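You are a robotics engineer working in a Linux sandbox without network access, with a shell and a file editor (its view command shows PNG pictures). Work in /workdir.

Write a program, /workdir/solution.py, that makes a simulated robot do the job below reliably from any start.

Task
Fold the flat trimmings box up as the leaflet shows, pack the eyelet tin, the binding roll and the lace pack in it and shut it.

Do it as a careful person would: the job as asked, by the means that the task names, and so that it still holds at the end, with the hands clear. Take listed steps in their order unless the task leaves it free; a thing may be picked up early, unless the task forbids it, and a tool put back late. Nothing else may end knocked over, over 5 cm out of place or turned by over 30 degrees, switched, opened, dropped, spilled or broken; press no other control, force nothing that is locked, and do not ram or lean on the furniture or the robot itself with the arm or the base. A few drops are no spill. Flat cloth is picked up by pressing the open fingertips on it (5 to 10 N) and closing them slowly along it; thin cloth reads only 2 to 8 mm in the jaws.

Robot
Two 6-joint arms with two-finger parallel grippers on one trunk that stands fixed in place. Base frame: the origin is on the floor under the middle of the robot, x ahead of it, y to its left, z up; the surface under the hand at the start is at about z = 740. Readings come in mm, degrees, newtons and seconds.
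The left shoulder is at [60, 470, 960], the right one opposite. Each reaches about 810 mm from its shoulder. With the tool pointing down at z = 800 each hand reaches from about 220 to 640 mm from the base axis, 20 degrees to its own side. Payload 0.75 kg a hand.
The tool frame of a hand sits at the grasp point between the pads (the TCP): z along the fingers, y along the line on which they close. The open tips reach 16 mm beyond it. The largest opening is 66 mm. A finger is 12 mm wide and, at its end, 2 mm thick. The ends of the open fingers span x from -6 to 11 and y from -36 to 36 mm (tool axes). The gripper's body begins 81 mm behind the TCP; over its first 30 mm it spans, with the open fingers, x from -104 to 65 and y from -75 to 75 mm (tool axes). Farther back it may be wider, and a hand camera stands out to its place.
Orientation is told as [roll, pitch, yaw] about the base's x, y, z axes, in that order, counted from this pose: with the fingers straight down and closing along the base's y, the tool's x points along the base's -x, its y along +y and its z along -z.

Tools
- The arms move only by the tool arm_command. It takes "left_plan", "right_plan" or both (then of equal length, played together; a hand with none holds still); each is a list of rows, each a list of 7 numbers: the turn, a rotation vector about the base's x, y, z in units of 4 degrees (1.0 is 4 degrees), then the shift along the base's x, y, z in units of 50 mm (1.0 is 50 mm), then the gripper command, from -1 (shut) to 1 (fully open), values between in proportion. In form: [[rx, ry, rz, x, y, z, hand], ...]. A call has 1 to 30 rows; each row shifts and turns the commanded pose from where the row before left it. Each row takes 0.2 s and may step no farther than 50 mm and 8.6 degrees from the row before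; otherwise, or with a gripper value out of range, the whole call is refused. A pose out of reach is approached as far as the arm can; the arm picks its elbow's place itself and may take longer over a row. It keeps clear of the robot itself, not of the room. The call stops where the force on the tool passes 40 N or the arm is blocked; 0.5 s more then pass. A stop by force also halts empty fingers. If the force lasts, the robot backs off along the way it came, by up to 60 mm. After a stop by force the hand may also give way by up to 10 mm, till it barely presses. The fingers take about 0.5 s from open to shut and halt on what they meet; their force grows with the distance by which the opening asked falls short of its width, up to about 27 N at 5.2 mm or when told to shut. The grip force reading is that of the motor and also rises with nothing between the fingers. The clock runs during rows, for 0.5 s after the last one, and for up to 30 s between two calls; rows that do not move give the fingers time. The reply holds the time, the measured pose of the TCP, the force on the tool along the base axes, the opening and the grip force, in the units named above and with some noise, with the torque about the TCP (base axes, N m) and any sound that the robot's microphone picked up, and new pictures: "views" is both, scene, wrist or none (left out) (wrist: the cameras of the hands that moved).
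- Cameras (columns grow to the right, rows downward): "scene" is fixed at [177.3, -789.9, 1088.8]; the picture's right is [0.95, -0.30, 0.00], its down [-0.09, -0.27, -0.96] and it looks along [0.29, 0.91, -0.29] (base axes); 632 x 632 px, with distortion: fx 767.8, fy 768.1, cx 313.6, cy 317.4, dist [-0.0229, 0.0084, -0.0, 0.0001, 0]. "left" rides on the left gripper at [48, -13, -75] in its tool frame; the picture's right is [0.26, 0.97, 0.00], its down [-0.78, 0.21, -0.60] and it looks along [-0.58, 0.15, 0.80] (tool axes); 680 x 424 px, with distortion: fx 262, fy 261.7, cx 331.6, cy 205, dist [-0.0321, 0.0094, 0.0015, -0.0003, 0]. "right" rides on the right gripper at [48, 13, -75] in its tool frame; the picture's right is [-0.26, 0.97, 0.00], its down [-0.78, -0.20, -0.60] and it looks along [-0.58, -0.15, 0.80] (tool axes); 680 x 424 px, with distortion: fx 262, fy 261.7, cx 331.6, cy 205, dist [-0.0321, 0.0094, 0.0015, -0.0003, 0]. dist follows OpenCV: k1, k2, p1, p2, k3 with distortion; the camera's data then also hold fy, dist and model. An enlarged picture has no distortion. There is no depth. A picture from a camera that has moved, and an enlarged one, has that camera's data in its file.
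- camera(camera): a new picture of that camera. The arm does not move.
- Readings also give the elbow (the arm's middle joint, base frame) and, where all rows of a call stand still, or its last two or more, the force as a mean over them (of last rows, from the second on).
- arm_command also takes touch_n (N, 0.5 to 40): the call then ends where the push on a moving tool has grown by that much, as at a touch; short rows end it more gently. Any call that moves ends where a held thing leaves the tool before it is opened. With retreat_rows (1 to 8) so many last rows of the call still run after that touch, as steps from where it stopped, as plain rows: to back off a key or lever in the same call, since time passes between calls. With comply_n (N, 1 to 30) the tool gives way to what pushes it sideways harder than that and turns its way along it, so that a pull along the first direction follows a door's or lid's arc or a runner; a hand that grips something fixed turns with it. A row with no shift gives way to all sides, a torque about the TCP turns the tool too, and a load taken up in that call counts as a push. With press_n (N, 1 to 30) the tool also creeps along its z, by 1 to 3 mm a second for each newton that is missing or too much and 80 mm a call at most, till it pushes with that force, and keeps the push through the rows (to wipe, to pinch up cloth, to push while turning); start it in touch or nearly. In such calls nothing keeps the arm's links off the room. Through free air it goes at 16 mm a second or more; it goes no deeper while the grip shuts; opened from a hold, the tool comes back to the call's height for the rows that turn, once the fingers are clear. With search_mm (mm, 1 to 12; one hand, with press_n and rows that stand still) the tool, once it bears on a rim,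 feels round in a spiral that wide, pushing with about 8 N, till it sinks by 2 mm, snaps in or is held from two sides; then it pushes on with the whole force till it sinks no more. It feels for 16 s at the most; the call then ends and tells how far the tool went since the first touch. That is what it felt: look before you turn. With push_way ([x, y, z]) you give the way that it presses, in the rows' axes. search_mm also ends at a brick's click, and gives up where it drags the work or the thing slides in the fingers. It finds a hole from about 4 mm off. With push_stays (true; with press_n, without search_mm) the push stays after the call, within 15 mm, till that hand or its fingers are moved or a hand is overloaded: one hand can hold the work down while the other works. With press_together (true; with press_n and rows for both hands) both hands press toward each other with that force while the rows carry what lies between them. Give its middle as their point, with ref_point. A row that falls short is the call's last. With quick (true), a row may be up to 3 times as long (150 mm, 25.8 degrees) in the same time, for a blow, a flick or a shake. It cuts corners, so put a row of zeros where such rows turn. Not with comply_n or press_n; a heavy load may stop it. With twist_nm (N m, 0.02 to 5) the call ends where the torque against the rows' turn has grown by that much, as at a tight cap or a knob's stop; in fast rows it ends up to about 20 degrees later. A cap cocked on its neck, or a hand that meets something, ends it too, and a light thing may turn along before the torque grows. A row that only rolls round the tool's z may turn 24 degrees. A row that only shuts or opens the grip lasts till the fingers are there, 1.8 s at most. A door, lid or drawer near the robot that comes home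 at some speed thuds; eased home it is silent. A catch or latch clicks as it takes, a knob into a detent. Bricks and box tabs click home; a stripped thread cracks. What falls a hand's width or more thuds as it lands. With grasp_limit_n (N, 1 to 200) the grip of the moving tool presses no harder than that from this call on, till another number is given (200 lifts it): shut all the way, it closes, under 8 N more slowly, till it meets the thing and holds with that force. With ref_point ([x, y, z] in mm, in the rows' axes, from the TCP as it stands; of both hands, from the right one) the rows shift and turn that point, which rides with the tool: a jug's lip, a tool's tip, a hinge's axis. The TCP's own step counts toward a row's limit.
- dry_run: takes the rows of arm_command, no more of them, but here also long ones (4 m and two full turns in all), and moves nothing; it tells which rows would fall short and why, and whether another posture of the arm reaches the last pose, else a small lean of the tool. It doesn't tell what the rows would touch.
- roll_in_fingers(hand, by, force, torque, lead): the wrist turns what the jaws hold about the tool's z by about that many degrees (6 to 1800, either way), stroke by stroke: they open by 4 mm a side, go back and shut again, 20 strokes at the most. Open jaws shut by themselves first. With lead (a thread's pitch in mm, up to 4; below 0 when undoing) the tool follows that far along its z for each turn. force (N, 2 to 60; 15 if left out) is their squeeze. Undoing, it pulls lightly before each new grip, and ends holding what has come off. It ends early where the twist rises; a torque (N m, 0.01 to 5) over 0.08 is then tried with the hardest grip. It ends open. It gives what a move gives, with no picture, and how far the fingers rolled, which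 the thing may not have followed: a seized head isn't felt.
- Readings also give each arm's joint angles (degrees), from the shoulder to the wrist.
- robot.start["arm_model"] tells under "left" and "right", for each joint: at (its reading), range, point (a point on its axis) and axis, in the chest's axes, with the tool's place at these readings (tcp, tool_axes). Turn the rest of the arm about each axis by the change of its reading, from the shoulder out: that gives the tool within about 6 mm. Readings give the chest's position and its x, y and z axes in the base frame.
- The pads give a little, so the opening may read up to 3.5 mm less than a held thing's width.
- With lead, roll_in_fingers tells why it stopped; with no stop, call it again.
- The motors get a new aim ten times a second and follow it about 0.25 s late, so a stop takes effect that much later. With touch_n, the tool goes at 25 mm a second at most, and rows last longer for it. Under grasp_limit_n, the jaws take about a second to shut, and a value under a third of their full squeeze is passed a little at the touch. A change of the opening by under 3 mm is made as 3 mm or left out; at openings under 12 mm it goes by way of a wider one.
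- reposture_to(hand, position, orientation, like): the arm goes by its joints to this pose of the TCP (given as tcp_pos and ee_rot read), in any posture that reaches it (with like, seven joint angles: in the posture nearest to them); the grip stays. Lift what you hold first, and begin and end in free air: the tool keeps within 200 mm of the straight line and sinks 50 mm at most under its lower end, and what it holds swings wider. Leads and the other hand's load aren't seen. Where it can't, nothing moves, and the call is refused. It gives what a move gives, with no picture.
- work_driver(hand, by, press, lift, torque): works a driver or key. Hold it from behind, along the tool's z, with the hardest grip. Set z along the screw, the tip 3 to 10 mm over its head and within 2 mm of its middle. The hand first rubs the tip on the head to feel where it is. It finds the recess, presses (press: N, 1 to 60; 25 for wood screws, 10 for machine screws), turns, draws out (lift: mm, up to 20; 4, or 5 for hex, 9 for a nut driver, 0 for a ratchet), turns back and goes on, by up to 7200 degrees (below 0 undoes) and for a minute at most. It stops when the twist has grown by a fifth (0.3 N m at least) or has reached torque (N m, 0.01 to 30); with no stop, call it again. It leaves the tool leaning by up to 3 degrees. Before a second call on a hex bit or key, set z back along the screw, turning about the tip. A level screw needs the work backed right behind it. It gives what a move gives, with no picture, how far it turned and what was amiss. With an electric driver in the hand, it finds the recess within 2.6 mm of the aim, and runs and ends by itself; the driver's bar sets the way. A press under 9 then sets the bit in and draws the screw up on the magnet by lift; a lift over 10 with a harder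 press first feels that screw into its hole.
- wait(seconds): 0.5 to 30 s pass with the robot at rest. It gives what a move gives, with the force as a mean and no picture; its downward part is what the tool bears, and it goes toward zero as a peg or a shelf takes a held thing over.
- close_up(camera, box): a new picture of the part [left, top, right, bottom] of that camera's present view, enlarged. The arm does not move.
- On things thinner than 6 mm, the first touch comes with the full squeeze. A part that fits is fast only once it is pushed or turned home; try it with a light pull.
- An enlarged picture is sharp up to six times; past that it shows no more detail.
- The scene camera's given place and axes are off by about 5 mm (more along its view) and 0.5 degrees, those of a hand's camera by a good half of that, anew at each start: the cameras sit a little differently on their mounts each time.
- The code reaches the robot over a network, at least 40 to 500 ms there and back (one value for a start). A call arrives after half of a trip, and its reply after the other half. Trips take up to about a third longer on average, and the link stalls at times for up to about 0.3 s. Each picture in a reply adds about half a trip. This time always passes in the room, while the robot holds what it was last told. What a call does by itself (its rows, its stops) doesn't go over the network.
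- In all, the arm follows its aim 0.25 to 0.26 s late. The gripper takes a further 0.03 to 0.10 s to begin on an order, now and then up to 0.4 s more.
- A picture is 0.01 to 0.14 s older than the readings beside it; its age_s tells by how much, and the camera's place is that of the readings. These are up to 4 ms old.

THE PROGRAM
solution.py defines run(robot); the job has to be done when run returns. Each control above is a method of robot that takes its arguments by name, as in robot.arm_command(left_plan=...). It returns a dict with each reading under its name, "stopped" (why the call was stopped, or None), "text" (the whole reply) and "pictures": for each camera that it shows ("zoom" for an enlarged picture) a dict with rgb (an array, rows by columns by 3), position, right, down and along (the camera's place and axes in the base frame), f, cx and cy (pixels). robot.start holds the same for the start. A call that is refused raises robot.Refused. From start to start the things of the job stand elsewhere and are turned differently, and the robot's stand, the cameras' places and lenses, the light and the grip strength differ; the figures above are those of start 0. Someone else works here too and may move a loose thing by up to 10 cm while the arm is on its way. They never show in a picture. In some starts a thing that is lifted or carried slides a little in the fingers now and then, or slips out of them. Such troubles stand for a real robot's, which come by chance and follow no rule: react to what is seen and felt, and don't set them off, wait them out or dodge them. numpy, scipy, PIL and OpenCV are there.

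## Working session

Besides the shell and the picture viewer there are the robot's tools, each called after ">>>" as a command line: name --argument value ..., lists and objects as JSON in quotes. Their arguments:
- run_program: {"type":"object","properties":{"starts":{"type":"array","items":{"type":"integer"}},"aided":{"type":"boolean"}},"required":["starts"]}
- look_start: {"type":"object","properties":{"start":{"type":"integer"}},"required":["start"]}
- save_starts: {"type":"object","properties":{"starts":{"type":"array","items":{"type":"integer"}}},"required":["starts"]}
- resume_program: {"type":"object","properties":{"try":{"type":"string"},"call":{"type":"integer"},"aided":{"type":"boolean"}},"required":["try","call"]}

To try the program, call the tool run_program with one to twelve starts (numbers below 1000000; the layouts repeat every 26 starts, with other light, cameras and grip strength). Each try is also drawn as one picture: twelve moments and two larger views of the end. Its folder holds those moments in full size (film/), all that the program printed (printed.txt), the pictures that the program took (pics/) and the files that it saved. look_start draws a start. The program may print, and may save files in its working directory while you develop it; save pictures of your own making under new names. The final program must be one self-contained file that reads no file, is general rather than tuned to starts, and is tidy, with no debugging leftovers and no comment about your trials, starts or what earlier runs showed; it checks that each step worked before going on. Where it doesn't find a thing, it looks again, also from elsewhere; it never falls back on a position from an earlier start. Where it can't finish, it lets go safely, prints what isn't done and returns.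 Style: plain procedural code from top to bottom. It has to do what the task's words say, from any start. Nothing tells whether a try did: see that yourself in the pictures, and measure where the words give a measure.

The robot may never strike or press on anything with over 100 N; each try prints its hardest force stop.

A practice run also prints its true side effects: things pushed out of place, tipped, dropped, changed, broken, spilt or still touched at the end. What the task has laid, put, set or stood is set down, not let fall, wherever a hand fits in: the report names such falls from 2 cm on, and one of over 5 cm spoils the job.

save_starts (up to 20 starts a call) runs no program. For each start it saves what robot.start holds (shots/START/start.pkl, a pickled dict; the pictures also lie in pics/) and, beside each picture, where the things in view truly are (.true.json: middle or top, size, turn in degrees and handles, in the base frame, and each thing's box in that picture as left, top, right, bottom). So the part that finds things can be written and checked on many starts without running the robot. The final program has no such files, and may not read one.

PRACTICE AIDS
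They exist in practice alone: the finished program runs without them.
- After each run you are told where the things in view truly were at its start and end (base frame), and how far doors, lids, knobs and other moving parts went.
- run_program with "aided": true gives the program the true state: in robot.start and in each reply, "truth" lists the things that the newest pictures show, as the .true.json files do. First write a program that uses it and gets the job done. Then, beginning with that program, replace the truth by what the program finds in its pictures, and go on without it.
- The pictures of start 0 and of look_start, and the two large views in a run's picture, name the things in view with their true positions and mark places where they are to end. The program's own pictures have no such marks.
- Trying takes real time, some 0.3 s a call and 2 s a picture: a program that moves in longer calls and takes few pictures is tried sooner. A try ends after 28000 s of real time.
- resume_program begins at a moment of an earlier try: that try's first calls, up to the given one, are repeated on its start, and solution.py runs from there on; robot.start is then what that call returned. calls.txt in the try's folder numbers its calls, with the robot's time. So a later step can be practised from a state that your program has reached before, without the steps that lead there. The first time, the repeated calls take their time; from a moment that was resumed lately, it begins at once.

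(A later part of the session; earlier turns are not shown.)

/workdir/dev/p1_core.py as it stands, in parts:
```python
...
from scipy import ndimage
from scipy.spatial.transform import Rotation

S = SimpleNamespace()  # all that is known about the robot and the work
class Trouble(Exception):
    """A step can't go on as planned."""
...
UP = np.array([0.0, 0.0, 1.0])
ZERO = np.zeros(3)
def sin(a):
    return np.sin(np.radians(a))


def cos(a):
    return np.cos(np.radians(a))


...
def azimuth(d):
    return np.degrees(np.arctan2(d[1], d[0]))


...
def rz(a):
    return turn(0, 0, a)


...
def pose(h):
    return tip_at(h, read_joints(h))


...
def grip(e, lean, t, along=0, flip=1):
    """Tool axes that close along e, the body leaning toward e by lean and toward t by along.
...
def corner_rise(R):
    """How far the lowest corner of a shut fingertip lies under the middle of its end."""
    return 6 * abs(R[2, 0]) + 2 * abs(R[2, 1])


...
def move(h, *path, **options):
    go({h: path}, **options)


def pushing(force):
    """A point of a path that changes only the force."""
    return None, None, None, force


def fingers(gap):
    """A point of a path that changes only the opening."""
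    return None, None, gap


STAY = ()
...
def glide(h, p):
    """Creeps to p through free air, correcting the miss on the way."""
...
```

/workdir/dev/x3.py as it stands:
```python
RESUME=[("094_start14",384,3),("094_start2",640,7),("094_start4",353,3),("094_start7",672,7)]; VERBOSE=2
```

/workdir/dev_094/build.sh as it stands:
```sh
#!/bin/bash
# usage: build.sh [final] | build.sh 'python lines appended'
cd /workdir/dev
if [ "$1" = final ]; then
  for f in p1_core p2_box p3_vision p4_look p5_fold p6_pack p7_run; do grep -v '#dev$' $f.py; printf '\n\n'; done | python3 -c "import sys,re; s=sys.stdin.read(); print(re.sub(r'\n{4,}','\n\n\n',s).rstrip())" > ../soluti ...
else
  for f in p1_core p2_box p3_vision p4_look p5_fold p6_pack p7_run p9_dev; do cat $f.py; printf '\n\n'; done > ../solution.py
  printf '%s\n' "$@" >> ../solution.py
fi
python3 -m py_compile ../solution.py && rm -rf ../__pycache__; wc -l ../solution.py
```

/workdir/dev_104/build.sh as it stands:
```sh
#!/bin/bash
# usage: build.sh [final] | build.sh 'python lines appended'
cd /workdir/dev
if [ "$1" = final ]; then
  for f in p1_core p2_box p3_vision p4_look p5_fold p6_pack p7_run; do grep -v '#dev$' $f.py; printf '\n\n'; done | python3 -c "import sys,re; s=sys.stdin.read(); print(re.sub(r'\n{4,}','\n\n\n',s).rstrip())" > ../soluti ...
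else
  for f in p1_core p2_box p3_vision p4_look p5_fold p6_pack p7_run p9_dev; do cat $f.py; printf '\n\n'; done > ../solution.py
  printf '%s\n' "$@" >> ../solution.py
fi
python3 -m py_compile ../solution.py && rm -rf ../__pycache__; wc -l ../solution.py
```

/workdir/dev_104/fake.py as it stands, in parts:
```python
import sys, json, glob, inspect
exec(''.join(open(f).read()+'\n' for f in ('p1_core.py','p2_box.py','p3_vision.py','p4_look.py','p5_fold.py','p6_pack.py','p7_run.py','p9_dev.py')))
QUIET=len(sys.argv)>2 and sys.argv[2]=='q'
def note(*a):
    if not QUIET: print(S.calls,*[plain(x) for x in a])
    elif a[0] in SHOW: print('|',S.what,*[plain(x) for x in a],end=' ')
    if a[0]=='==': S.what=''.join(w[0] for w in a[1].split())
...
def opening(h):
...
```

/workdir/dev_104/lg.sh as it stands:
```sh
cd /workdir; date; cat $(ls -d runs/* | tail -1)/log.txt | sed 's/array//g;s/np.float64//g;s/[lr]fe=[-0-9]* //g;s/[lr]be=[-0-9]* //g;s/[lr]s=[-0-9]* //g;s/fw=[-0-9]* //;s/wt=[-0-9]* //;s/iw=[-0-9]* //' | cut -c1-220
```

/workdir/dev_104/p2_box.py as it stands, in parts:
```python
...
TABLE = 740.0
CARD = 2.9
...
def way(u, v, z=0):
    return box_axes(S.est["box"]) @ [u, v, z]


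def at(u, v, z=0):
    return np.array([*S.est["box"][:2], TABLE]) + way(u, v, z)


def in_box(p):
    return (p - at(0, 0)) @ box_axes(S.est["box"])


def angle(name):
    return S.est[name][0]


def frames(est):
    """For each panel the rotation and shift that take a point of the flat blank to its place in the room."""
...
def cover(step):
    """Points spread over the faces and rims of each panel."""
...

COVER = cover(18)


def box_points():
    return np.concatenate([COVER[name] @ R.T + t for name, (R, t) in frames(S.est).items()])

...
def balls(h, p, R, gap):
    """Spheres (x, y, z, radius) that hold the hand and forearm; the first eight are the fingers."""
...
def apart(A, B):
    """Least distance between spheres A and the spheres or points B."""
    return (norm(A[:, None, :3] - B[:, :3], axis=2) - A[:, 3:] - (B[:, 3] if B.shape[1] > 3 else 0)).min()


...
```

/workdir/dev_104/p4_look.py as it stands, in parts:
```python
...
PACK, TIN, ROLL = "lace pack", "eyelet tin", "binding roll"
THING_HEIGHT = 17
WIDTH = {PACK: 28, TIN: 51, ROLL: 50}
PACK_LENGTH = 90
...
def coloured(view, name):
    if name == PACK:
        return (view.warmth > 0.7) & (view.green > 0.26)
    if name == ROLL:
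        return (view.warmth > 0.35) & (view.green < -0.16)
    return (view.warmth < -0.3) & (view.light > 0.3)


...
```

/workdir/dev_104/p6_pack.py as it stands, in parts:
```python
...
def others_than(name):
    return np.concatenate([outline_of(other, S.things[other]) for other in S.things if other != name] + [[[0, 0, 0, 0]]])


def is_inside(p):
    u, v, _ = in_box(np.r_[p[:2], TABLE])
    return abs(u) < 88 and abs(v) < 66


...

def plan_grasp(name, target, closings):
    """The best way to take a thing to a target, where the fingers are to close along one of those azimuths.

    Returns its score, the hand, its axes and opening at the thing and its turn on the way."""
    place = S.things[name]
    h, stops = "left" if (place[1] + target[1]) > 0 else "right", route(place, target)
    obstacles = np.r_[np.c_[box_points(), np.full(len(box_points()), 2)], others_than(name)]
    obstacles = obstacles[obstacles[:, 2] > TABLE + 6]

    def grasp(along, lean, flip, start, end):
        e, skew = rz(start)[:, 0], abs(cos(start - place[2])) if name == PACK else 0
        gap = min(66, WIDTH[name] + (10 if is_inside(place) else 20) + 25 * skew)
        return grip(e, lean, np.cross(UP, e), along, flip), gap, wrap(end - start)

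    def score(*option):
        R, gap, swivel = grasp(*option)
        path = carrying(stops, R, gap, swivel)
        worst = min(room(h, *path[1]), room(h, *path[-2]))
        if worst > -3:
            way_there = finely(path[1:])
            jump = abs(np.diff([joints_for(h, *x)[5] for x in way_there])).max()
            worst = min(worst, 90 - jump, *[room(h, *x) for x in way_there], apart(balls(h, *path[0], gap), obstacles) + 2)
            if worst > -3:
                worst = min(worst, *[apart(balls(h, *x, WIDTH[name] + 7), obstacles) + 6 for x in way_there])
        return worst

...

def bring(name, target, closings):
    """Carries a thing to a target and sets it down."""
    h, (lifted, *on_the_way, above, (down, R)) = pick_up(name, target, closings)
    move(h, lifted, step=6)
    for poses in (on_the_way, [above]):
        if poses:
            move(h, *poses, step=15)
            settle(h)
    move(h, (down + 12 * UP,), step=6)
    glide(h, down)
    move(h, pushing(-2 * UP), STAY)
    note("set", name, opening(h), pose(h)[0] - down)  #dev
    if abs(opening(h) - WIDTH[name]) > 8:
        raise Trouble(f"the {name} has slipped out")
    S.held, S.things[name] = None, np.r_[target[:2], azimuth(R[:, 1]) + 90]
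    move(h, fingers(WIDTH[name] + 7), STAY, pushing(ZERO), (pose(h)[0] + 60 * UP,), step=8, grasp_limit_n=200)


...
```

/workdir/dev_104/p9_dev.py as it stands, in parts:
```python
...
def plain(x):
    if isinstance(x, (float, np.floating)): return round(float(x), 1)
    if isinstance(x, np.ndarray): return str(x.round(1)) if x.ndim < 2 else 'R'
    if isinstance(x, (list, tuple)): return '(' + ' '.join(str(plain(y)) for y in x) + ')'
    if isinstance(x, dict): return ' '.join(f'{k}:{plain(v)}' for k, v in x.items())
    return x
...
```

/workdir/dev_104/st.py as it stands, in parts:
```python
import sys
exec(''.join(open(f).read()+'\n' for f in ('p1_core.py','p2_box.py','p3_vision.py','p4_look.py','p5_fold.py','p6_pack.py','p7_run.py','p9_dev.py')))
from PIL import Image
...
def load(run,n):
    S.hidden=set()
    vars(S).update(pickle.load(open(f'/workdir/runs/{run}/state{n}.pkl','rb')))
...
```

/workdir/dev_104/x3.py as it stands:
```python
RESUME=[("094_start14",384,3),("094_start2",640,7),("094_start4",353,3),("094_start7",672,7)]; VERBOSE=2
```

```bash
cd /workdir/dev; python3 - <<'EOF'
def sub(f, a, b, n=1):
    s=open(f).read(); assert s.count(a)>=1, (f,a); open(f,'w').write(s.replace(a,b) if n==0 else s.replace(a,b,n))
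sub('p6_pack.py','''    move(h, (down + 12 * UP,), step=6)
    glide(h, down)
    move(h, pushing(-2 * UP), STAY)
    note("set", name, opening(h), pose(h)[0] - down)  #dev
    if abs(opening(h) - WIDTH[name]) > 8:
        raise Trouble(f"the {name} has slipped out")
    S.held, S.things[name] = None, np.r_[target[:2], azimuth(R[:, 1]) + 90]
    move(h, fingers(WIDTH[name] + 7), STAY, pushing(ZERO), (pose(h)[0] + 60 * UP,), step=8, grasp_limit_n=200)
''','''    shift = lower(h, down, (at(0, 0) - down) * [1, 1, 0] if is_inside(target) else ZERO)
    note("set", name, opening(h), pose(h)[0] - down, shift)  #dev
    if abs(opening(h) - WIDTH[name]) > 8:
        raise Trouble(f"the {name} has slipped out")
    S.held, S.things[name] = None, np.r_[(target + shift)[:2], azimuth(R[:, 1]) + 90]
    move(h, fingers(WIDTH[name] + 7), STAY, pushing(ZERO), (pose(h)[0] + 60 * UP,), step=8, grasp_limit_n=200)
''')
sub('p6_pack.py','''def bring(name, target, closings):''','''def lower(h, p, inward):
    """Sets what is held down at p; where it catches on the way, it tries again farther inward. Tells the shift."""
    bias = S.bias[h]
    for shift in (ZERO, 0.15 * inward, 0.3 * inward):
        S.bias[h] = bias
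        move(h, (pose(h)[0] + 15 * UP,) if shift.any() else STAY, (p + shift + 12 * UP,), step=6)
        glide(h, p + shift)
        if pose(h)[0][2] < p[2] + 6:
            break
    move(h, pushing(-2 * UP), STAY)
    return shift


def bring(name, target, closings):''')
sub('p6_pack.py','''    if name == PACK:
        return at(0, -20 if S.mirror > 0 else 30)
    return at(36 if name == TIN else -36, 26 if S.mirror > 0 else -20)''','''    if name == PACK:
        return at(0, -20 if S.mirror > 0 else 24)
    return at(36 if name == TIN else -36, 29 if S.mirror > 0 else -25)''')
sub('p4_look.py','WIDTH = {PACK: 28, TIN: 51, ROLL: 50}','WIDTH = {TIN: 51, ROLL: 50, PACK: 28}')
EOF
(timeout 280 python3 fake.py '[0,2,4,6,8,10,12,14]' q grasp > /tmp/f1.txt &  timeout 280 python3 fake.py '[1,3,5,7,9,11,13,15]' q grasp > /tmp/f2.txt; wait); cat /tmp/f1.txt /tmp/f2.txt | sed 's/| pt[a-z]*a grasp [^|]*//g' | cut -c1-900
```

```text
0 1 | mtb choose ((left 1 25 1)) 5.3 | ftfsu choose ((1 35 -1) (-10 -45 90)) 2.9 | mtb choose (R) 3.8 | mtb choose (R) 3.8 | rtbw choose (-1 20 1) 3.5 | ptet grasp eyelet tin (20 0 1 50.0 50.0) 3.3 | ptet grasp eyelet tin (20 0 1 50.0 50.0) 3.3 | ptbr grasp binding roll (20 0 1 50.0 65.0) 3.0 | ptbr grasp binding roll (20 0 1 50.0 65.0) 3.0 | ptlp grasp lace pack (10 0 1 270.0 120.0) 4.7 | ptlp grasp lace pack (10 0 1 270.0 120.0) 4.7 The box is folded, packed and shut.
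2 -1 | mtb choose ((right 1 25 1)) 5.3 | ftfsu choose ((1 35 -1) (-10 -45 90)) 2.9 | mtb choose (R) 3.8 | mtb choose (R) 3.8 | rtbw choose (-1 20 1) 3.5 | ptet grasp eyelet tin (20 0 1 35.0 5.0) 3.5 | ptet grasp eyelet tin (20 0 1 35.0 5.0) 3.5 | ptbr grasp binding roll (0 0 1 -30.0 -30.0) 5.0 | ptbr grasp binding roll (0 0 1 -30.0 -30.0) 5.0 | ptlp choose (20 -14 1 -215.0 60.0) 2.7 | ptlp grasp lace pack (20 -14 1 -215.0 60.0) 2.7 | ptlp choose (20 -14 1 -215.0 60.0) 2.7 | ptlp grasp lace pack (20 -14 1 -215.0 60.0) 2.7 The box is folded, packed and shut.
4 -1 | mtb choose ((right 1 25 1)) 5.3 | ftfsu choose ((1 35 -1) (-10 -45 90)) 2.9 | mtb choose (R) 3.8 | mtb choose (R) 3.8 | rtbw choose (-1 20 1) 3.5 | ptet grasp eyelet tin (20 0 1 5.0 5.0) 3.5 | ptet grasp eyelet tin (20 0 1 5.0 5.0) 3.5 | ptbr grasp binding roll (0 0 1 -30.0 -30.0) 5.0 | ptbr grasp binding roll (0 0 1 -30.0 -30.0) 5.0 | ptlp choose (10 -14 -1 -62.0 60.0) 1.7 | ptlp grasp lace pack (10 -14 -1 -62.0 60.0) 1.7 | ptlp choose (10 -14 -1 -62.0 60.0) 1.7 | ptlp grasp lace pack (10 -14 -1 -62.0 60.0) 1.7 The box is folded, packed and shut.
6 -1 | mtb choose ((right 1 25 1)) 5.3 | ftfsu choose ((1 35 -1) (-10 -45 90)) 2.9 | mtb choose (R) 3.8 | mtb choose (R) 3.8 | rtbw choose (-1 20 1) 3.5 | ptet grasp eyelet tin (20 0 1 35.0 5.0) 3.5 | ptet grasp eyelet tin (20 0 1 35.0 5.0) 3.5 | ptbr grasp binding roll (0 0 1 -30.0 -30.0) 5.0 | ptbr grasp binding roll (0 0 1 -30.0 -30.0) 5.0 | ptlp choose (20 -14 1 159.0 60.0) 2.7 | ptlp grasp lace pack (20 -14 1 159.0 60.0) 2.7 | ptlp choose (20 -14 1 159.0 60.0) 2.7 | ptlp grasp lace pack (20 -14 1 159.0 60.0) 2.7 The box is folded, packed and shut.
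8 -1 | mtb choose ((right 1 25 1)) 5.3 | ftfsu choose ((1 35 -1) (-10 -45 90)) 2.9 | mtb choose (R) 3.1 | mtb choose (R) 3.1 | mtb choose (R) 5.2 | ftfu choose ((right -1 30 -1)) 3.3 | mtb choose (R) 4.8 | rtbw choose (-1 20 1) 3.5 | ptet grasp eyelet tin (20 0 1 5.0 5.0) 3.5 | ptet grasp eyelet tin (20 0 1 5.0 5.0) 3.5 | ptbr grasp binding roll (0 0 1 -30.0 -30.0) 5.0 | ptbr grasp binding roll (0 0 1 -30.0 -30.0) 5.0 | ptlp choose (30 -14 1 121.0 60.0) 2.2 | ptlp grasp lace pack (30 -14 1 121.0 60.0) 2.2 | ptlp choose (30 -14 1 121.0 60.0) 2.2 | ptlp grasp lace pack (30 -14 1 121.0 60.0) 2.2 The box is folded, packed and shut.
10 -1 | mtb choose ((right 1 25 1)) 5.3 | ftfsu choose ((1 35 -1) (-10 -45 90)) 2.9 | mtb choose (R) 3.8 | mtb choose (R) 3.8 | rtbw choose (-1 20 1) 3.5 | ptet grasp eyelet tin (20 0 1 5.0 5.0) 3.5 | ptet grasp eyelet tin (20 0 1 5.0 5.0) 3.5 | ptbr grasp binding roll (0 0 1 -30.0 -30.0) 5.0 | ptbr grasp binding roll (0 0 1 -30.0 -30.0) 5.0 | ptlp choose (20 -14 1 208.0 60.0) 2.7 | ptlp grasp lace pack (20 -14 1 208.0 60.0) 2.7 | ptlp choose (20 -14 1 208.0 60.0) 2.7 | ptlp grasp lace pack (20 -14 1 208.0 60.0) 2.7 The box is folded, packed and shut.
12 1 | mtb choose ((left 1 25 1)) 5.3 | ftfsu choose ((1 35 -1) (-10 -45 90)) 2.9 | mtb choose (R) 3.8 | mtb choose (R) 3.8 | rtbw choose (-1 20 1) 3.5 | ptet grasp eyelet tin (20 0 1 50.0 50.0) 3.3 | ptet grasp eyelet tin (20 0 1 50.0 50.0) 3.3 | ptbr grasp binding roll (20 0 1 50.0 65.0) 3.0 | ptbr grasp binding roll (20 0 1 50.0 65.0) 3.0 | ptlp grasp lace pack (20 -8 1 34.0 120.0) 3.1 | ptlp grasp lace pack (20 -8 1 34.0 120.0) 3.1 The box is folded, packed and shut.
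14 1 | mtb choose ((left 1 25 1)) 5.3 | ftfsu choose ((1 35 -1) (-10 -45 90)) 2.9 | mtb choose (R) 2.9 | mtb choose ((right -1 30 -1)) 5.9 | ftnfei choose ((-20 15 1) (20 1)) 2.4 | mtb choose (R) 2.9 | mtb choose (R) 5.2 | ftfu choose ((left -1 30 -1)) 3.2 | mtb choose (R) 4.6 | rtbw choose (-1 20 1) 3.5 | ptet grasp eyelet tin (20 0 1 50.0 50.0) 3.3 | ptet grasp eyelet tin (20 0 1 50.0 50.0) 3.3 | ptbr grasp binding roll (20 0 1 50.0 65.0) 3.0 | ptbr grasp binding roll (20 0 1 50.0 65.0) 3.0 | ptlp grasp lace pack (10 0 1 -243.0 120.0) 4.7 | ptlp grasp lace pack (10 0 1 -243.0 120.0) 4.7 The box is folded, packed and shut.
1 -1 | mtb choose ((right 1 25 1)) 5.3 | ftfsu choose ((1 35 -1) (-10 -45 90)) 2.9 | mtb choose (R) 3.8 | mtb choose (R) 3.8 | rtbw choose (-1 20 1) 3.5 | ptet grasp eyelet tin (20 0 1 5.0 5.0) 3.5 | ptet grasp eyelet tin (20 0 1 5.0 5.0) 3.5 | ptbr grasp binding roll (0 0 1 -30.0 -30.0) 5.0 | ptbr grasp binding roll (0 0 1 -30.0 -30.0) 5.0 | ptlp choose (20 -14 -1 258.0 60.0) 2.7 | ptlp grasp lace pack (20 -14 -1 258.0 60.0) 2.7 | ptlp choose (20 -14 -1 258.0 60.0) 2.7 | ptlp grasp lace pack (20 -14 -1 258.0 60.0) 2.7 The box is folded, packed and shut.
3 1 | mtb choose ((left 1 25 1)) 5.3 | ftfsu choose ((1 35 -1) (-10 -45 90)) 2.9 | mtb choose (R) 3.8 | mtb choose (R) 3.8 | ftfu choose ((left -1 30 -1)) 5.9 | rtbw choose (-1 20 1) 3.5 | ptet grasp eyelet tin (20 0 1 50.0 50.0) 3.3 | ptet grasp eyelet tin (20 0 1 50.0 50.0) 3.3 | ptbr grasp binding roll (20 0 1 20.0 65.0) 3.0 | ptbr grasp binding roll (20 0 1 20.0 65.0) 3.0 | ptlp grasp lace pack (10 0 1 61.0 120.0) 4.7 | ptlp grasp lace pack (10 0 1 61.0 120.0) 4.7 The box is folded, packed and shut.
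5 -1 | mtb choose ((right 1 25 1)) 5.3 | ftfsu choose ((1 35 -1) (-10 -45 90)) 2.9 | mtb choose (R) 3.8 | mtb choose (R) 3.8 | rtbw choose (-1 20 1) 3.5 | ptet grasp eyelet tin (20 0 1 5.0 5.0) 3.5 | ptet grasp eyelet tin (20 0 1 5.0 5.0) 3.5 | ptbr grasp binding roll (0 0 1 -30.0 -30.0) 5.0 | ptbr grasp binding roll (0 0 1 -30.0 -30.0) 5.0 | ptlp choose (20 -14 -1 258.0 60.0) 2.7 | ptlp grasp lace pack (20 -14 -1 258.0 60.0) 2.7 | ptlp choose (20 -14 -1 258.0 60.0) 2.7 | ptlp grasp lace pack (20 -14 -1 258.0 60.0) 2.7 The box is folded, packed and shut.
7 1 | mtb choose ((left 1 25 1)) 5.3 | ftfsu choose ((1 35 -1) (-10 -45 90)) 2.9 | mtb choose (R) 3.8 | mtb choose (R) 3.8 | rtbw choose (-1 20 1) 3.5 | ptet grasp eyelet tin (20 0 1 35.0 50.0) 3.3 | ptet grasp eyelet tin (20 0 1 35.0 50.0) 3.3 | ptbr grasp binding roll (20 0 1 65.0 65.0) 3.0 | ptbr grasp binding roll (20 0 1 65.0 65.0) 3.0 | ptlp grasp lace pack (10 0 1 267.0 120.0) 4.7 | ptlp grasp lace pack (10 0 1 267.0 120.0) 4.7 The box is folded, packed and shut.
9 -1 | mtb choose ((right 1 25 1)) 5.3 | ftfsu choose ((1 35 -1) (-10 -45 90)) 2.9 | mtb choose (R) 3.8 | mtb choose (R) 3.8 | rtbw choose (-1 20 1) 3.5 | ptet grasp eyelet tin (20 0 1 5.0 5.0) 3.5 | ptet grasp eyelet tin (20 0 1 5.0 5.0) 3.5 | ptbr grasp binding roll (30 0 1 100.0 115.0) 4.1 | ptbr grasp binding roll (30 0 1 100.0 115.0) 4.1 | ptlp choose (20 -14 -1 -104.0 60.0) 2.3 | ptlp grasp lace pack (20 -14 -1 -104.0 60.0) 2.3 | ptlp choose (20 -14 -1 -104.0 60.0) 2.3 | ptlp grasp lace pack (20 -14 -1 -104.0 60.0) 2.3 The box is folded, packed and shut.
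11 -1 | mtb choose ((right 1 25 1)) 5.3 | ftfsu choose ((1 35 -1) (-10 -45 90)) 2.9 | mtb choose (R) 3.8 | mtb choose (R) 3.8 | rtbw choose (-1 20 1) 3.5 | ptet grasp eyelet tin (20 0 1 5.0 5.0) 3.5 | ptet grasp eyelet tin (20 0 1 5.0 5.0) 3.5 | ptbr grasp binding roll (0 0 1 -30.0 -30.0) 4.9 | ptbr grasp binding roll (0 0 1 -30.0 -30.0) 4.9 | ptlp choose (20 -14 1 10.0 60.0) 2.7 | ptlp grasp lace pack (20 -14 1 10.0 60.0) 2.7 | ptlp choose (20 -14 1 10.0 60.0) 2.7 | ptlp grasp lace pack (20 -14 1 10.0 60.0) 2.7 The box is folded, packed and shut.
13 1 | mtb choose ((left 1 25 1)) 5.3 | ftfsu choose ((1 35 -1) (-10 -45 90)) 2.9 | mtb choose (R) 3.8 | mtb choose (R) 3.8 | rtbw choose (-1 20 1) 3.5 | ptet grasp eyelet tin (20 0 1 50.0 50.0) 3.3 | ptet grasp eyelet tin (20 0 1 50.0 50.0) 3.3 | ptbr grasp binding roll (20 0 1 20.0 65.0) 3.0 | ptbr grasp binding roll (20 0 1 20.0 65.0) 3.0 | ptlp grasp lace pack (10 0 1 248.0 120.0) 4.7 | ptlp grasp lace pack (10 0 1 248.0 120.0) 4.7 The box is folded, packed and shut.
15 1 | mtb choose ((left 1 25 1)) 5.3 | ftfsu choose ((1 35 -1) (-10 -45 90)) 2.9 | mtb choose (R) 3.1 | mtb choose (R) 3.1 | mtb choose (R) 5.2 | ftfu choose ((left -1 30 -1)) 3.3 | mtb choose (R) 4.8 | rtbw choose (-1 20 1) 3.5 | ptet grasp eyelet tin (20 0 1 20.0 50.0) 3.3 | ptet grasp eyelet tin (20 0 1 20.0 50.0) 3.3 | ptbr grasp binding roll (20 0 1 65.0 65.0) 3.0 | ptbr grasp binding roll (20 0 1 65.0 65.0) 3.0 | ptlp grasp lace pack (10 0 1 270.0 120.0) 4.7 | ptlp grasp lace pack (10 0 1 270.0 120.0) 4.7 The box is folded, packed and shut.
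```

```bash
cd /workdir/dev; python3 - <<'EOF'
def sub(f, a, b, n=1):
    s=open(f).read(); assert s.count(a)>=1, (f,a); open(f,'w').write(s.replace(a,b) if n==0 else s.replace(a,b,n))
sub('p1_core.py','from scipy.spatial.transform','from scipy.spatial import KDTree\nfrom scipy.spatial.transform')
sub('p2_box.py','''COVER = cover(18)


def box_points():
    return np.concatenate([COVER[name] @ R.T + t for name, (R, t) in frames(S.est).items()])''','''COVER, FINE_COVER = cover(18), cover(5)


def box_points(points=COVER):
    return np.concatenate([points[name] @ R.T + t for name, (R, t) in frames(S.est).items()])''')
sub('p6_pack.py','''    obstacles = np.r_[np.c_[box_points(), np.full(len(box_points()), 2)], others_than(name)]
    obstacles = obstacles[obstacles[:, 2] > TABLE + 6]
''','''    card, others = box_points(FINE_COVER), others_than(name)
    card = KDTree(np.r_[card[card[:, 2] > TABLE + 8], [ZERO]])

    def clearance(p, R, gap):
        hand = np.r_[finger_cones(p, R, gap), balls(h, p, R, gap)[8:]]
        return min((card.query(hand[:, :3])[0] - hand[:, 3]).min() - 6.5, apart(hand, others) + 3)
''')
sub('p6_pack.py','apart(balls(h, *path[0], gap), obstacles) + 2)','clearance(*path[0], gap))')
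sub('p6_pack.py','*[apart(balls(h, *x, WIDTH[name] + 7), obstacles) + 6 for x in way_there])','*[clearance(*x, WIDTH[name] + 7) for x in way_there])')
sub('p6_pack.py','''def plan_grasp(''','''def finger_cones(p, R, gap):
    """Spheres that follow the tapering fingers closely."""
    depth = np.arange(4, 80, 7.0)
    cone = np.c_[-0.08 * depth, gap / 2 + 0.06 * depth, -depth]
    return np.c_[np.r_[cone, cone * [1, -1, 1]] @ R.T + p, np.tile(5.5 + 0.19 * depth, 2)]


def plan_grasp(''')
EOF
cat > /tmp/c.py <<'EOF'
exec(open('st.py').read())
import glob
def note(*a): pass
def first(run,tag):
    L=open(f'/workdir/runs/{run}/log.txt').read().split('\n'); n=[int(l.split()[0]) for l in L if tag in l][0]
    return max(k for f in glob.glob(f'/workdir/runs/{run}/state*.pkl') if (k:=int(f.split('state')[1][:-4]))<=n)
# how close were the grasps of batch 104?
for run in ('104_start28','104_start27','104_start30','104_start37','104_start33','104_start38'):
  try: load(run,first(run,'== pack the'))
  except IndexError: continue
  L=open(f'/workdir/runs/{run}/log.txt').read().split('\n'); i0=[i for i,l in enumerate(L) if '== pack the' in l][0]
  card=box_points(FINE_COVER); card=card[card[:,2]>TABLE+8]; T=KDTree(card); last=None
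  for l in L[i0:]:
    if ' grasp ' in l: last=l
    if ' set ' in l:
        name=' '.join(l.split()[2:4]); along,lean,flip,start,end=map(float,last.split('(')[1].split(')')[0].split())
        e=rz(end)[:,0]; R=grip(e,lean,np.cross(UP,e),along,flip); h='right' if name==PACK else 'left'
        tgt=at(0,-20 if S.mirror>0 else 30) if name==PACK else at(36 if name==TIN else -36, 26 if S.mirror>0 else -20)
        z=3.5+corner_rise(R)+abs(R[2,1])*(WIDTH[name]+20)/2; p=np.r_[tgt[:2],CARD]+np.r_[R[:2,2]*(10-z),TABLE+z]
        out=[]
        for hand in (finger_cones(p,R,WIDTH[name]),balls(h,p,R,WIDTH[name])[8:]):
            d,i=T.query(hand[:,:3]); k=(d-hand[:,3]).argmin(); out.append((round((d-hand[:,3])[k]-1.5,1),k,in_box(card[i[k]]).round()))
        print(run,S.mirror,name,along,lean,flip,end,out,l.split('[')[1], 'bw',angle('back wall').round())
EOF
python3 /tmp/c.py | sed 's/np.float64//g;s/np.int64//g;s/array//g'
```

```text
104_start28 -1 lace pack 20.0 -14.0 -1.0 59.5 [((16.0), (7), ([-44.,  69.,  34.])), ((23.7), (4), ([-86., 120.,  87.]))] 5.4 5.6 12.1] bw 37.0
104_start27 -1 lace pack 20.0 -14.0 -1.0 58.9 [((16.4), (7), ([-44.,  70.,  34.])), ((23.9), (4), ([-86., 119.,  88.]))] 0.1 -0.6 -1.9] bw 38.0
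104_start27 -1 eyelet tin 20.0 0.0 1.0 3.3 [((4.2), (6), ([ 54., -63.,  45.])), ((16.8), (10), ([-17., -70.,  45.]))] -1.9 -3.2 1.1] bw 38.0
104_start27 -1 binding roll 0.0 0.0 1.0 -30.1 [((14.6), (17), ([-93., -17.,  45.])), ((36.2), (10), ([-49., -63.,  45.]))] -0.9 1. -1.6] bw 38.0
104_start30 -1 lace pack 20.0 -14.0 -1.0 59.4 [((15.8), (7), ([-44.,  69.,  34.])), ((25.2), (4), ([-88., 119.,  88.]))] 0.4 -0.2 -1.2] bw 38.0
104_start30 -1 eyelet tin 20.0 0.0 1.0 3.9 [((4.2), (6), ([ 54., -63.,  45.])), ((16.8), (10), ([-17., -70.,  45.]))] -2.1 -2.2 0.6] bw 38.0
104_start30 -1 binding roll 0.0 0.0 1.0 -30.0 [((14.7), (17), ([-93., -17.,  45.])), ((36.2), (10), ([-49., -63.,  45.]))] 0.5 -0.9 -1.3] bw 38.0
104_start37 -1 lace pack 20.0 -14.0 1.0 59.7 [((21.9), (17), ([-44.,  67.,  34.])), ((25.2), (0), ([-83., 122.,  91.]))] 0.6 0.1 -1.5] bw 38.0
104_start37 -1 eyelet tin 20.0 0.0 1.0 4.7 [((4.0), (6), ([ 54., -63.,  45.])), ((16.7), (10), ([-17., -70.,  45.]))] -1.5 -3.1 2.5] bw 38.0
104_start37 -1 binding roll 0.0 0.0 1.0 -29.7 [((14.6), (17), ([-93., -17.,  45.])), ((36.2), (10), ([-49., -63.,  45.]))] 1.4 -0.8 0.2] bw 38.0
104_start33 1 lace pack 10.0 0.0 1.0 121.1 [((11.9), (17), ([ -5., -63.,  45.])), ((36.5), (10), ([-93.,  -7.,  45.]))] 0.5 -0.5 -0.8] bw 39.0
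104_start33 1 eyelet tin 30.0 0.0 1.0 31.1 [((9.3), (7), ([67., 69., 43.])), ((3.0), (10), ([ 21., 128.,  49.]))] -0.2 -0. -0.5] bw 39.0
104_start33 1 binding roll 30.0 0.0 1.0 11.5 [((4.1), (18), ([-64.,  69.,  44.])), ((3.3), (10), ([-19., 128.,  49.]))] 2.2 -2.1 2.9] bw 39.0
```

```bash
cd /workdir/dev; python3 - <<'EOF'
s=open('p6_pack.py').read()
a=s.index('def finger_cones'); b=s.index('def plan_grasp')
s=s[:a]+'''def finger_edges(p, R, gap):
    """Small spheres along the outer edges of the tapering fingers."""
    depth = np.arange(4, 80, 7.0)
    edge = np.c_[1 + 0.15 * depth, gap / 2 - 3 + 0.28 * depth, -depth]
    points = np.concatenate([edge * [x, y, 1] for x in (1, -1) for y in (1, -1)])
    return np.c_[points @ R.T + p, np.full(len(points), 6)]


'''+s[b:]
s=s.replace('finger_cones','finger_edges')
open('p6_pack.py','w').write(s)
EOF
sed -i 's/finger_cones/finger_edges/' /tmp/c.py; python3 /tmp/c.py | sed 's/np.float64//g;s/np.int64//g;s/array//g' | cut -c1-150
cat > /tmp/c2.py <<'EOF'
exec(open('/tmp/c.py').read().split('# how close')[0])
def note(*a):
    if a[0]=='grasp': print('   ',*[plain(x) for x in a[2:]],end='')
for run in ('104_start27','104_start33'):
    load(run,first(run,'== pack the')); print(run,S.mirror,S.est['box'],S.things)
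    base=dict(S.things)
    for name in WIDTH:
        for u,v in ([(0,x*S.mirror) for x in (-17,-20,-24,-28)] if name==PACK else [((1 if name==TIN else -1)*uu,x*S.mirror) for uu in (30,36) for x in (18,22,26)]):
            S.things=dict(base)
            if name==PACK: S.things.update({TIN:np.r_[at(33,v+47*S.mirror)[:2],0],ROLL:np.r_[at(-33,v+47*S.mirror)[:2],0]})
            across = [90] if name == PACK else [0, 20, -20, 35, -35]
            closings = [azimuth(way(1, 0)) + skew + side for skew in across for side in (0, 180)]
            t=time.time(); print(name,u,v,end=''); plan_grasp(name,at(u,v),closings); print('  %.1fs'%(time.time()-t))
EOF
timeout 500 python3 /tmp/c2.py
```

```text
104_start28 -1 lace pack 20.0 -14.0 -1.0 59.5 [((17.6), (28), ([-44.,  69.,  34.])), ((23.7), (4), ([-86., 120.,  87.]))] 5.4 5.6 12.1] bw 37.0
104_start27 -1 lace pack 20.0 -14.0 -1.0 58.9 [((17.9), (28), ([-44.,  70.,  34.])), ((23.9), (4), ([-86., 119.,  88.]))] 0.1 -0.6 -1.9] bw 38.0
104_start27 -1 eyelet tin 20.0 0.0 1.0 3.3 [((-0.8), (6), ([ 54., -63.,  45.])), ((16.8), (10), ([-17., -70.,  45.]))] -1.9 -3.2 1.1] bw 38.0
104_start27 -1 binding roll 0.0 0.0 1.0 -30.1 [((15.8), (17), ([-93., -27.,  45.])), ((36.2), (10), ([-49., -63.,  45.]))] -0.9 1. -1.6] bw 38.0
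104_start30 -1 lace pack 20.0 -14.0 -1.0 59.4 [((17.4), (28), ([-44.,  69.,  34.])), ((25.2), (4), ([-88., 119.,  88.]))] 0.4 -0.2 -1.2] bw 38.0
104_start30 -1 eyelet tin 20.0 0.0 1.0 3.9 [((-0.8), (6), ([ 54., -63.,  45.])), ((16.8), (10), ([-17., -70.,  45.]))] -2.1 -2.2 0.6] bw 38.0
104_start30 -1 binding roll 0.0 0.0 1.0 -30.0 [((16.0), (17), ([-93., -27.,  45.])), ((36.2), (10), ([-49., -63.,  45.]))] 0.5 -0.9 -1.3] bw 38.0
104_start37 -1 lace pack 20.0 -14.0 1.0 59.7 [((17.0), (17), ([-44.,  67.,  34.])), ((25.2), (0), ([-83., 122.,  91.]))] 0.6 0.1 -1.5] bw 38.0
104_start37 -1 eyelet tin 20.0 0.0 1.0 4.7 [((-0.9), (6), ([ 54., -63.,  45.])), ((16.7), (10), ([-17., -70.,  45.]))] -1.5 -3.1 2.5] bw 38.0
104_start37 -1 binding roll 0.0 0.0 1.0 -29.7 [((15.9), (17), ([-93., -27.,  45.])), ((36.2), (10), ([-49., -63.,  45.]))] 1.4 -0.8 0.2] bw 38.0
104_start33 1 lace pack 10.0 0.0 1.0 121.1 [((12.7), (17), ([-15., -63.,  45.])), ((36.5), (10), ([-93.,  -7.,  45.]))] 0.5 -0.5 -0.8] bw 39.0
104_start33 1 eyelet tin 30.0 0.0 1.0 31.1 [((5.1), (7), ([74., 68., 42.])), ((3.0), (10), ([ 21., 128.,  49.]))] -0.2 -0. -0.5] bw 39.0
104_start33 1 binding roll 30.0 0.0 1.0 11.5 [((-1.0), (17), ([-60.,  70.,  42.])), ((3.3), (10), ([-19., 128.,  49.]))] 2.2 -2.1 2.9] bw 39.0
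104_start27 -1 [ 420.    30.9 -211.1] {'lace pack': array([ 478.9, -321.9, -179.9]), 'eyelet tin': array([395.2, 342.9, 173.1]), 'binding roll': array([ 448.2,  234.9, -167.9])}
eyelet tin 30 -18    (38 0 1 113.9 113.9) 1.3  12.8s
eyelet tin 30 -22    (38 0 1 143.9 113.9) 1.6  11.2s
eyelet tin 30 -26    (38 0 1 98.9 113.9) 1.8  9.9s
eyelet tin 36 -18    (38 0 1 113.9 113.9) 0.6  7.3s
eyelet tin 36 -22    (38 0 1 113.9 113.9) 0.9  7.2s
eyelet tin 36 -26    (38 0 1 113.9 113.9) 1.1  6.6s
binding roll -30 -18    (0 0 1 -31.1 -31.1) 4.6  0.0s
binding roll -30 -22    (0 0 1 -31.1 -31.1) 4.7  0.0s
binding roll -30 -26    (0 0 1 -31.1 -31.1) 4.9  0.0s
binding roll -36 -18    (0 0 1 -31.1 -31.1) 5.2  0.0s
binding roll -36 -22    (0 0 1 -31.1 -31.1) 4.9  0.0s
binding roll -36 -26    (0 0 1 -31.1 -31.1) 5.0  0.0s
lace pack 0 17    (20 -14 -1 -113.9 58.9) 1.7  4.1s
lace pack 0 20    (10 -14 1 -245.9 58.9) 0.9  4.3s
lace pack 0 24    (10 -14 1 -245.9 58.9) 1.4  2.9s
lace pack 0 28    (10 -14 1 -245.9 58.9) 1.9  3.7s
104_start33 1 [421.1 -31.5  31.1] {'lace pack': array([ 360.5, -319.8,  177.4]), 'eyelet tin': array([419.7, 320.3,  99. ]), 'binding roll': array([636.4, 315.1,  67.9])}
eyelet tin 30 18    (30 0 1 31.1 31.1) 2.9  7.2s
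eyelet tin 30 22    (20 0 1 -83.9 51.1) 2.3  7.4s
eyelet tin 30 26    (20 0 1 121.1 31.1) 2.3  8.1s
eyelet tin 36 18    (30 0 1 31.1 31.1) 3.0  3.9s
eyelet tin 36 22    (20 0 1 -68.9 51.1) 2.3  8.1s
eyelet tin 36 26    (20 0 1 121.1 31.1) 2.3  8.8s
binding roll -30 18    (30 0 1 31.1 31.1) 2.9  4.9s
binding roll -30 22    (20 0 1 51.1 51.1) 2.2  5.2s
binding roll -30 26    (20 0 1 36.1 66.1) 2.4  5.8s
binding roll -36 18    (30 0 1 16.1 31.1) 2.8  5.2s
binding roll -36 22    (20 0 1 121.1 31.1) 1.8  5.0s
binding roll -36 26    (20 0 1 121.1 31.1) 2.3  5.2s
lace pack 0 -17    (10 0 1 87.4 121.1) 5.2  0.1s
lace pack 0 -20    (10 0 1 87.4 121.1) 4.5  0.1s
lace pack 0 -24    (10 8 1 87.4 121.1) 4.4  0.3s
lace pack 0 -28    (10 8 1 87.4 121.1) 3.4  0.3s
```

```bash
cd /workdir/dev; python3 - <<'EOF'
def sub(f, a, b, n=1):
    s=open(f).read(); assert s.count(a)>=1, (f,a); open(f,'w').write(s.replace(a,b) if n==0 else s.replace(a,b,n))
sub('p6_pack.py','''    card, others = box_points(FINE_COVER), others_than(name)
    card = KDTree(np.r_[card[card[:, 2] > TABLE + 8], [ZERO]])
''','''    card = box_points(FINE_COVER)
    tops = [(x + r * part * cos(a), y + r * part * sin(a), z + 11)
            for x, y, z, r in others_than(name) for part in (0.3, 0.65, 1) for a in range(0, 360, 12)]
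    obstacles = KDTree(np.r_[card[card[:, 2] > TABLE + 8], tops])
''')
sub('p6_pack.py','''        return min((card.query(hand[:, :3])[0] - hand[:, 3]).min() - 6.5, apart(hand, others) + 3)''','''        return (obstacles.query(hand[:, :3])[0] - hand[:, 3]).min() - 3''')
sub('p6_pack.py','''    if name == PACK:
        return at(0, -20 if S.mirror > 0 else 24)
    return at(36 if name == TIN else -36, 29 if S.mirror > 0 else -25)''','''    u, v = {TIN: (35, 23), ROLL: (-35, 23), PACK: (0, -25)}[name]
    return at(u, v * S.mirror)''')
EOF
(timeout 280 python3 fake.py '[0,2,4,6,8,10,12,14]' q grasp > /tmp/f1.txt &  timeout 280 python3 fake.py '[1,3,5,7,9,11,13,15]' q grasp > /tmp/f2.txt; wait); cat /tmp/f1.txt /tmp/f2.txt | python3 -c "
import sys
for l in sys.stdin:
    p=l.strip().split('|'); seen=[]
    for x in p[1:]:
        if ('grasp' in x or 'TROUBLE' in x or 'GAVE' in x) and x[:40] not in [y[:40] for y in seen]: seen.append(x)
    print(p[0],*[x.replace(' grasp','').replace('eyelet ','').replace('binding ','').replace('lace ','') for x in seen])
"; grep -h -B1 "bent far side" ../runs/104_start2[78]/log.txt | head
```

```text
0 1   ptlpa pack (0 0 1 233.0 90) 14.7   ptet tin (20 0 1 -70.0 50.0) 2.7   ptbr roll (20 0 1 -40.0 65.0) 2.3   ptlp pack (10 0 1 270.0 120.0) 3.5 
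2 -1   ptbra roll (0 0 1 -180 -180) 15.5   ptet tin (38 0 1 115.0 115.0) 0.1   ptbr roll (0 0 1 -30.0 -30.0) 4.8   ptlp pack (10 -14 -1 -35.0 60.0) 1.8 
4 -1   ptet tin (38 0 1 115.0 115.0) 0.1   ptbr roll (0 0 1 -30.0 -30.0) 4.8   ptlp pack (10 -14 1 -242.0 60.0) 1.7 
6 -1   ptlpa pack (0 0 -1 -75.0 135) 7.2   ptet tin (38 0 1 115.0 115.0) 0.1   ptbr roll (0 0 1 -30.0 -30.0) 4.8   ptlp pack (10 -14 -1 -21.0 60.0) 1.8 
8 -1   ptet tin (38 0 1 115.0 115.0) 0.1   ptbr roll (0 0 1 -30.0 -30.0) 4.8   ptlp pack (30 -14 1 121.0 60.0) 2.2 
10 -1   pteta tin (0 0 1 -180 -180) 11.4   ptbra roll (30 0 1 45 45) 4.0   ptet tin (38 0 1 115.0 115.0) 0.1   ptbr roll (0 0 1 -30.0 -30.0) 4.8   ptlp pack (20 -14 1 208.0 60.0) 2.8 
12 1   ptet tin (20 0 1 5.0 50.0) 2.7   ptbr roll (20 0 1 -70.0 65.0) 2.3   ptlp pack (20 14 1 190.0 120.0) 3.0 
14 1   ptbra roll (0 0 1 -180 -180) 5.0   ptet tin (20 0 1 5.0 50.0) 2.7   ptbr roll (20 0 1 -85.0 65.0) 2.3   ptlp pack (10 0 1 -243.0 120.0) 3.5 
169 hold_for (1 35 -1) (-10 -45 90)
193 bent far side 3.6 8.1 137.6
--
154 hold_for (1 35 -1) (-10 -45 90)
178 bent far side 3.5 8.0 138.0
```

```bash
cd /workdir/dev; cat /tmp/f2.txt | cut -c1-300 | head -3; sed -i 's/\[0, 20, -20, 35, -35\]/[0, 20, -20, 35, -35, 50, -50]/' p6_pack.py; cat > /tmp/c2.py <<'EOF'
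exec(open('/tmp/c.py').read().split('# how close')[0])
def note(*a):
    if a[0]=='grasp': print('   ',*[plain(x) for x in a[2:]],end='')
for run in ('104_start27',):
    load(run,first(run,'== pack the')); print(run,S.mirror,S.est['box'],S.things)
    base=dict(S.things)
    for name in (TIN,):
        for u,v in [(uu,x*S.mirror) for uu in (28,35) for x in (17,20,23)]:
          for across in ([0,20,-20,35,-35],[50,-50],[65,-65,90]):
            S.things=dict(base)
            closings = [azimuth(way(1, 0)) + skew + side for skew in across for side in (0, 180)]
            t=time.time(); print(name,u,v,across,end=''); plan_grasp(name,at(u,v),closings); print('  %.1fs'%(time.time()-t))
EOF
timeout 500 python3 /tmp/c2.py
```

```text
104_start27 -1 [ 420.    30.9 -211.1] {'lace pack': array([ 478.9, -321.9, -179.9]), 'eyelet tin': array([395.2, 342.9, 173.1]), 'binding roll': array([ 448.2,  234.9, -167.9])}
eyelet tin 28 -17 [0, 20, -20, 35, -35]    (20 0 1 -11.1 -11.1) 3.0  4.5s
eyelet tin 28 -17 [50, -50]    (30 0 1 113.9 98.9) 4.2  2.4s
eyelet tin 28 -17 [65, -65, 90]    (20 0 1 113.9 83.9) 4.2  1.8s
eyelet tin 28 -20 [0, 20, -20, 35, -35]    (10 0 -1 33.9 3.9) 2.0  8.8s
eyelet tin 28 -20 [50, -50]    (30 0 1 113.9 98.9) 4.4  2.1s
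eyelet tin 28 -20 [65, -65, 90]    (20 0 1 113.9 83.9) 3.4  1.8s
eyelet tin 28 -23 [0, 20, -20, 35, -35]    (38 0 1 113.9 113.9) 1.9  10.0s
eyelet tin 28 -23 [50, -50]    (20 0 -1 113.9 98.9) 3.1  1.9s
eyelet tin 28 -23 [65, -65, 90]    (38 0 1 98.9 83.9) 4.9  4.6s
eyelet tin 35 -17 [0, 20, -20, 35, -35]    (20 0 -1 -11.1 -11.1) 2.5  10.8s
eyelet tin 35 -17 [50, -50]    (30 0 1 113.9 98.9) 3.6  3.4s
eyelet tin 35 -17 [65, -65, 90]    (20 0 1 113.9 83.9) 3.5  4.1s
eyelet tin 35 -20 [0, 20, -20, 35, -35]    (20 0 1 -26.1 -11.1) 1.3  13.5s
eyelet tin 35 -20 [50, -50]    (30 0 1 113.9 98.9) 3.7  3.2s
eyelet tin 35 -20 [65, -65, 90]    (20 0 1 113.9 83.9) 3.1  2.5s
eyelet tin 35 -23 [0, 20, -20, 35, -35]    (38 0 1 113.9 113.9) 1.1  11.5s
eyelet tin 35 -23 [50, -50]    (30 0 1 113.9 98.9) 3.9  3.1s
eyelet tin 35 -23 [65, -65, 90]    (38 0 1 98.9 83.9) 4.8  5.5s
```

```bash
cd /workdir/dev; ./build.sh "$(cat x3.py)"; (timeout 560 python3 -u fake.py '[1,3,5,7,9,11,13,15]' q grasp > /tmp/f2.txt 2>&1 &)
```

```text
2117 ../solution.py
```

>>> resume_program --try "094_start2" --call 640 --aided true

```text
start 2: the program ran to its end; ended at 1405 s after 74 calls; force stops 0; side effects: none; picture: runs/106_start2/film.png
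truly, at the start (base frame, mm): flat trimmings box middle [368.0, 9.0, 741.0], turned 159.0 degrees; eyelet tin middle [617.0, 252.0, 748.0], turned -89.0 degrees; flat trimmings box inside top [368.0, 7.0, 743.0], turned 159.0 degrees; binding roll middle [412.0, 291.0, 748.0], turned 39.0 degrees; lace pack middle [406.0, -317.0, 748.0], turned -149.0 degrees; flat trimmings box back wall middle [336.0, -76.0, 741.0], turned to -0.0 degrees (shut 90.0, open 0.0); flat trimmings box lid middle [305.0, -156.0, 741.0], turned to -0.0 degrees (shut 90.0, open 0.0); flat trimmings box left back ear middle [441.0, -116.0, 741.0], turned to 0.0 degrees (shut 90.0, open 0.0); flat trimmings box right back ear middle [230.0, -35.0, 741.0], turned to 0.0 degrees (shut 90.0, open 0.0); flat trimmings box left lid wing middle [400.0, -196.0, 741.0], turned to 0.0 degrees (shut 90.0, open 0.0); flat trimmings box right lid wing middle [208.0, -121.0, 741.0], turned to 0.0 degrees (shut 90.0, open 0.0); flat trimmings box lid flap middle [275.0, -231.0, 741.0], turned to 0.0 degrees (shut 90.0, open 0.0); flat trimmings box left side middle [474.0, -32.0, 741.0], turned to 0.0 degrees (shut 90.0, open 0.0); flat trimmings box right side middle [263.0, 49.0, 741.0], turned to 0.0 degrees (shut 90.0, open 0.0); flat trimmings box front wall middle [401.0, 93.0, 741.0], turned to -0.0 degrees (shut 90.0, open 0.0); flat trimmings box right front ear middle [296.0, 136.0, 741.0], turned to -0.0 degrees (shut 90.0, open 0.0)
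truly, at the end (base frame, mm): flat trimmings box middle [431.0, 37.0, 741.0], turned 151.0 degrees; eyelet tin middle [465.0, 30.0, 751.0], turned -119.0 degrees; flat trimmings box inside top [430.0, 36.0, 743.0], turned 151.0 degrees; binding roll middle [408.0, 73.0, 751.0], turned 39.0 degrees; lace pack middle [412.0, 9.0, 751.0], turned 146.0 degrees; flat trimmings box right front ear middle [406.0, 126.0, 763.0], turned to 89.5 degrees (shut 90.0, open 0.0); flat trimmings box wall top middle [462.0, 95.0, 785.0], turned to 84.0 degrees (shut 90.0, open 0.0); flat trimmings box left back ear middle [458.0, -53.0, 763.0], turned to 89.3 degrees (shut 90.0, open 0.0); flat trimmings box back wall middle [397.0, -24.0, 763.0], turned to 87.2 degrees (shut 90.0, open 0.0); flat trimmings box front wall middle [464.0, 98.0, 763.0], turned to 89.3 degrees (shut 90.0, open 0.0); flat trimmings box inner wall middle [460.0, 92.0, 764.0], turned to 95.0 degrees (shut 90.0, open 0.0); flat trimmings box lid flap middle [458.0, 88.0, 764.0], turned to 85.5 degrees (shut 90.0, open 0.0); flat trimmings box right side middle [350.0, 81.0, 763.0], turned to 89.4 degrees (shut 90.0, open 0.0); flat trimmings box right lid wing middle [354.0, 74.0, 767.0], turned to 96.5 degrees (shut 90.0, open 0.0); flat trimmings box lid middle [427.0, 31.0, 783.0], turned to 94.1 degrees (shut 90.0, open 0.0); flat trimmings box left lid wing middle [503.0, -8.0, 767.0], turned to 95.1 degrees (shut 90.0, open 0.0)
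truly, parts that move: flat trimmings box back wall turns from 90 (shut) to 0 (open) degrees: -0 at the start, -0 to 90.6 on the way, 87.2 at the end; flat trimmings box lid turns from 90 (shut) to 0 (open) degrees: -0 at the start, -0.6 to 94.1 on the way, 94.1 at the end; flat trimmings box left back ear turns from 90 (shut) to 0 (open) degrees: 0 at the start, 0 to 90.1 on the way, 89.3 at the end; flat trimmings box right back ear turns from 90 (shut) to 0 (open) degrees: 0 at the start, 0 to 90.1 on the way, 89.3 at the end; flat trimmings box left lid wing turns from 90 (shut) to 0 (open) degrees: 0 at the start, 0 to 95.1 on the way, 95.1 at the end; flat trimmings box right lid wing turns from 90 (shut) to 0 (open) degrees: 0 at the start, 0 to 96.6 on the way, 96.5 at the end; flat trimmings box lid flap turns from 90 (shut) to 0 (open) degrees: 0 at the start, 0 to 127 on the way, 85.5 at the end; flat trimmings box left side turns from 90 (shut) to 0 (open) degrees: 0 at the start, 0 to 89.4 on the way, 89.4 at the end
The box is folded, packed and shut.
```

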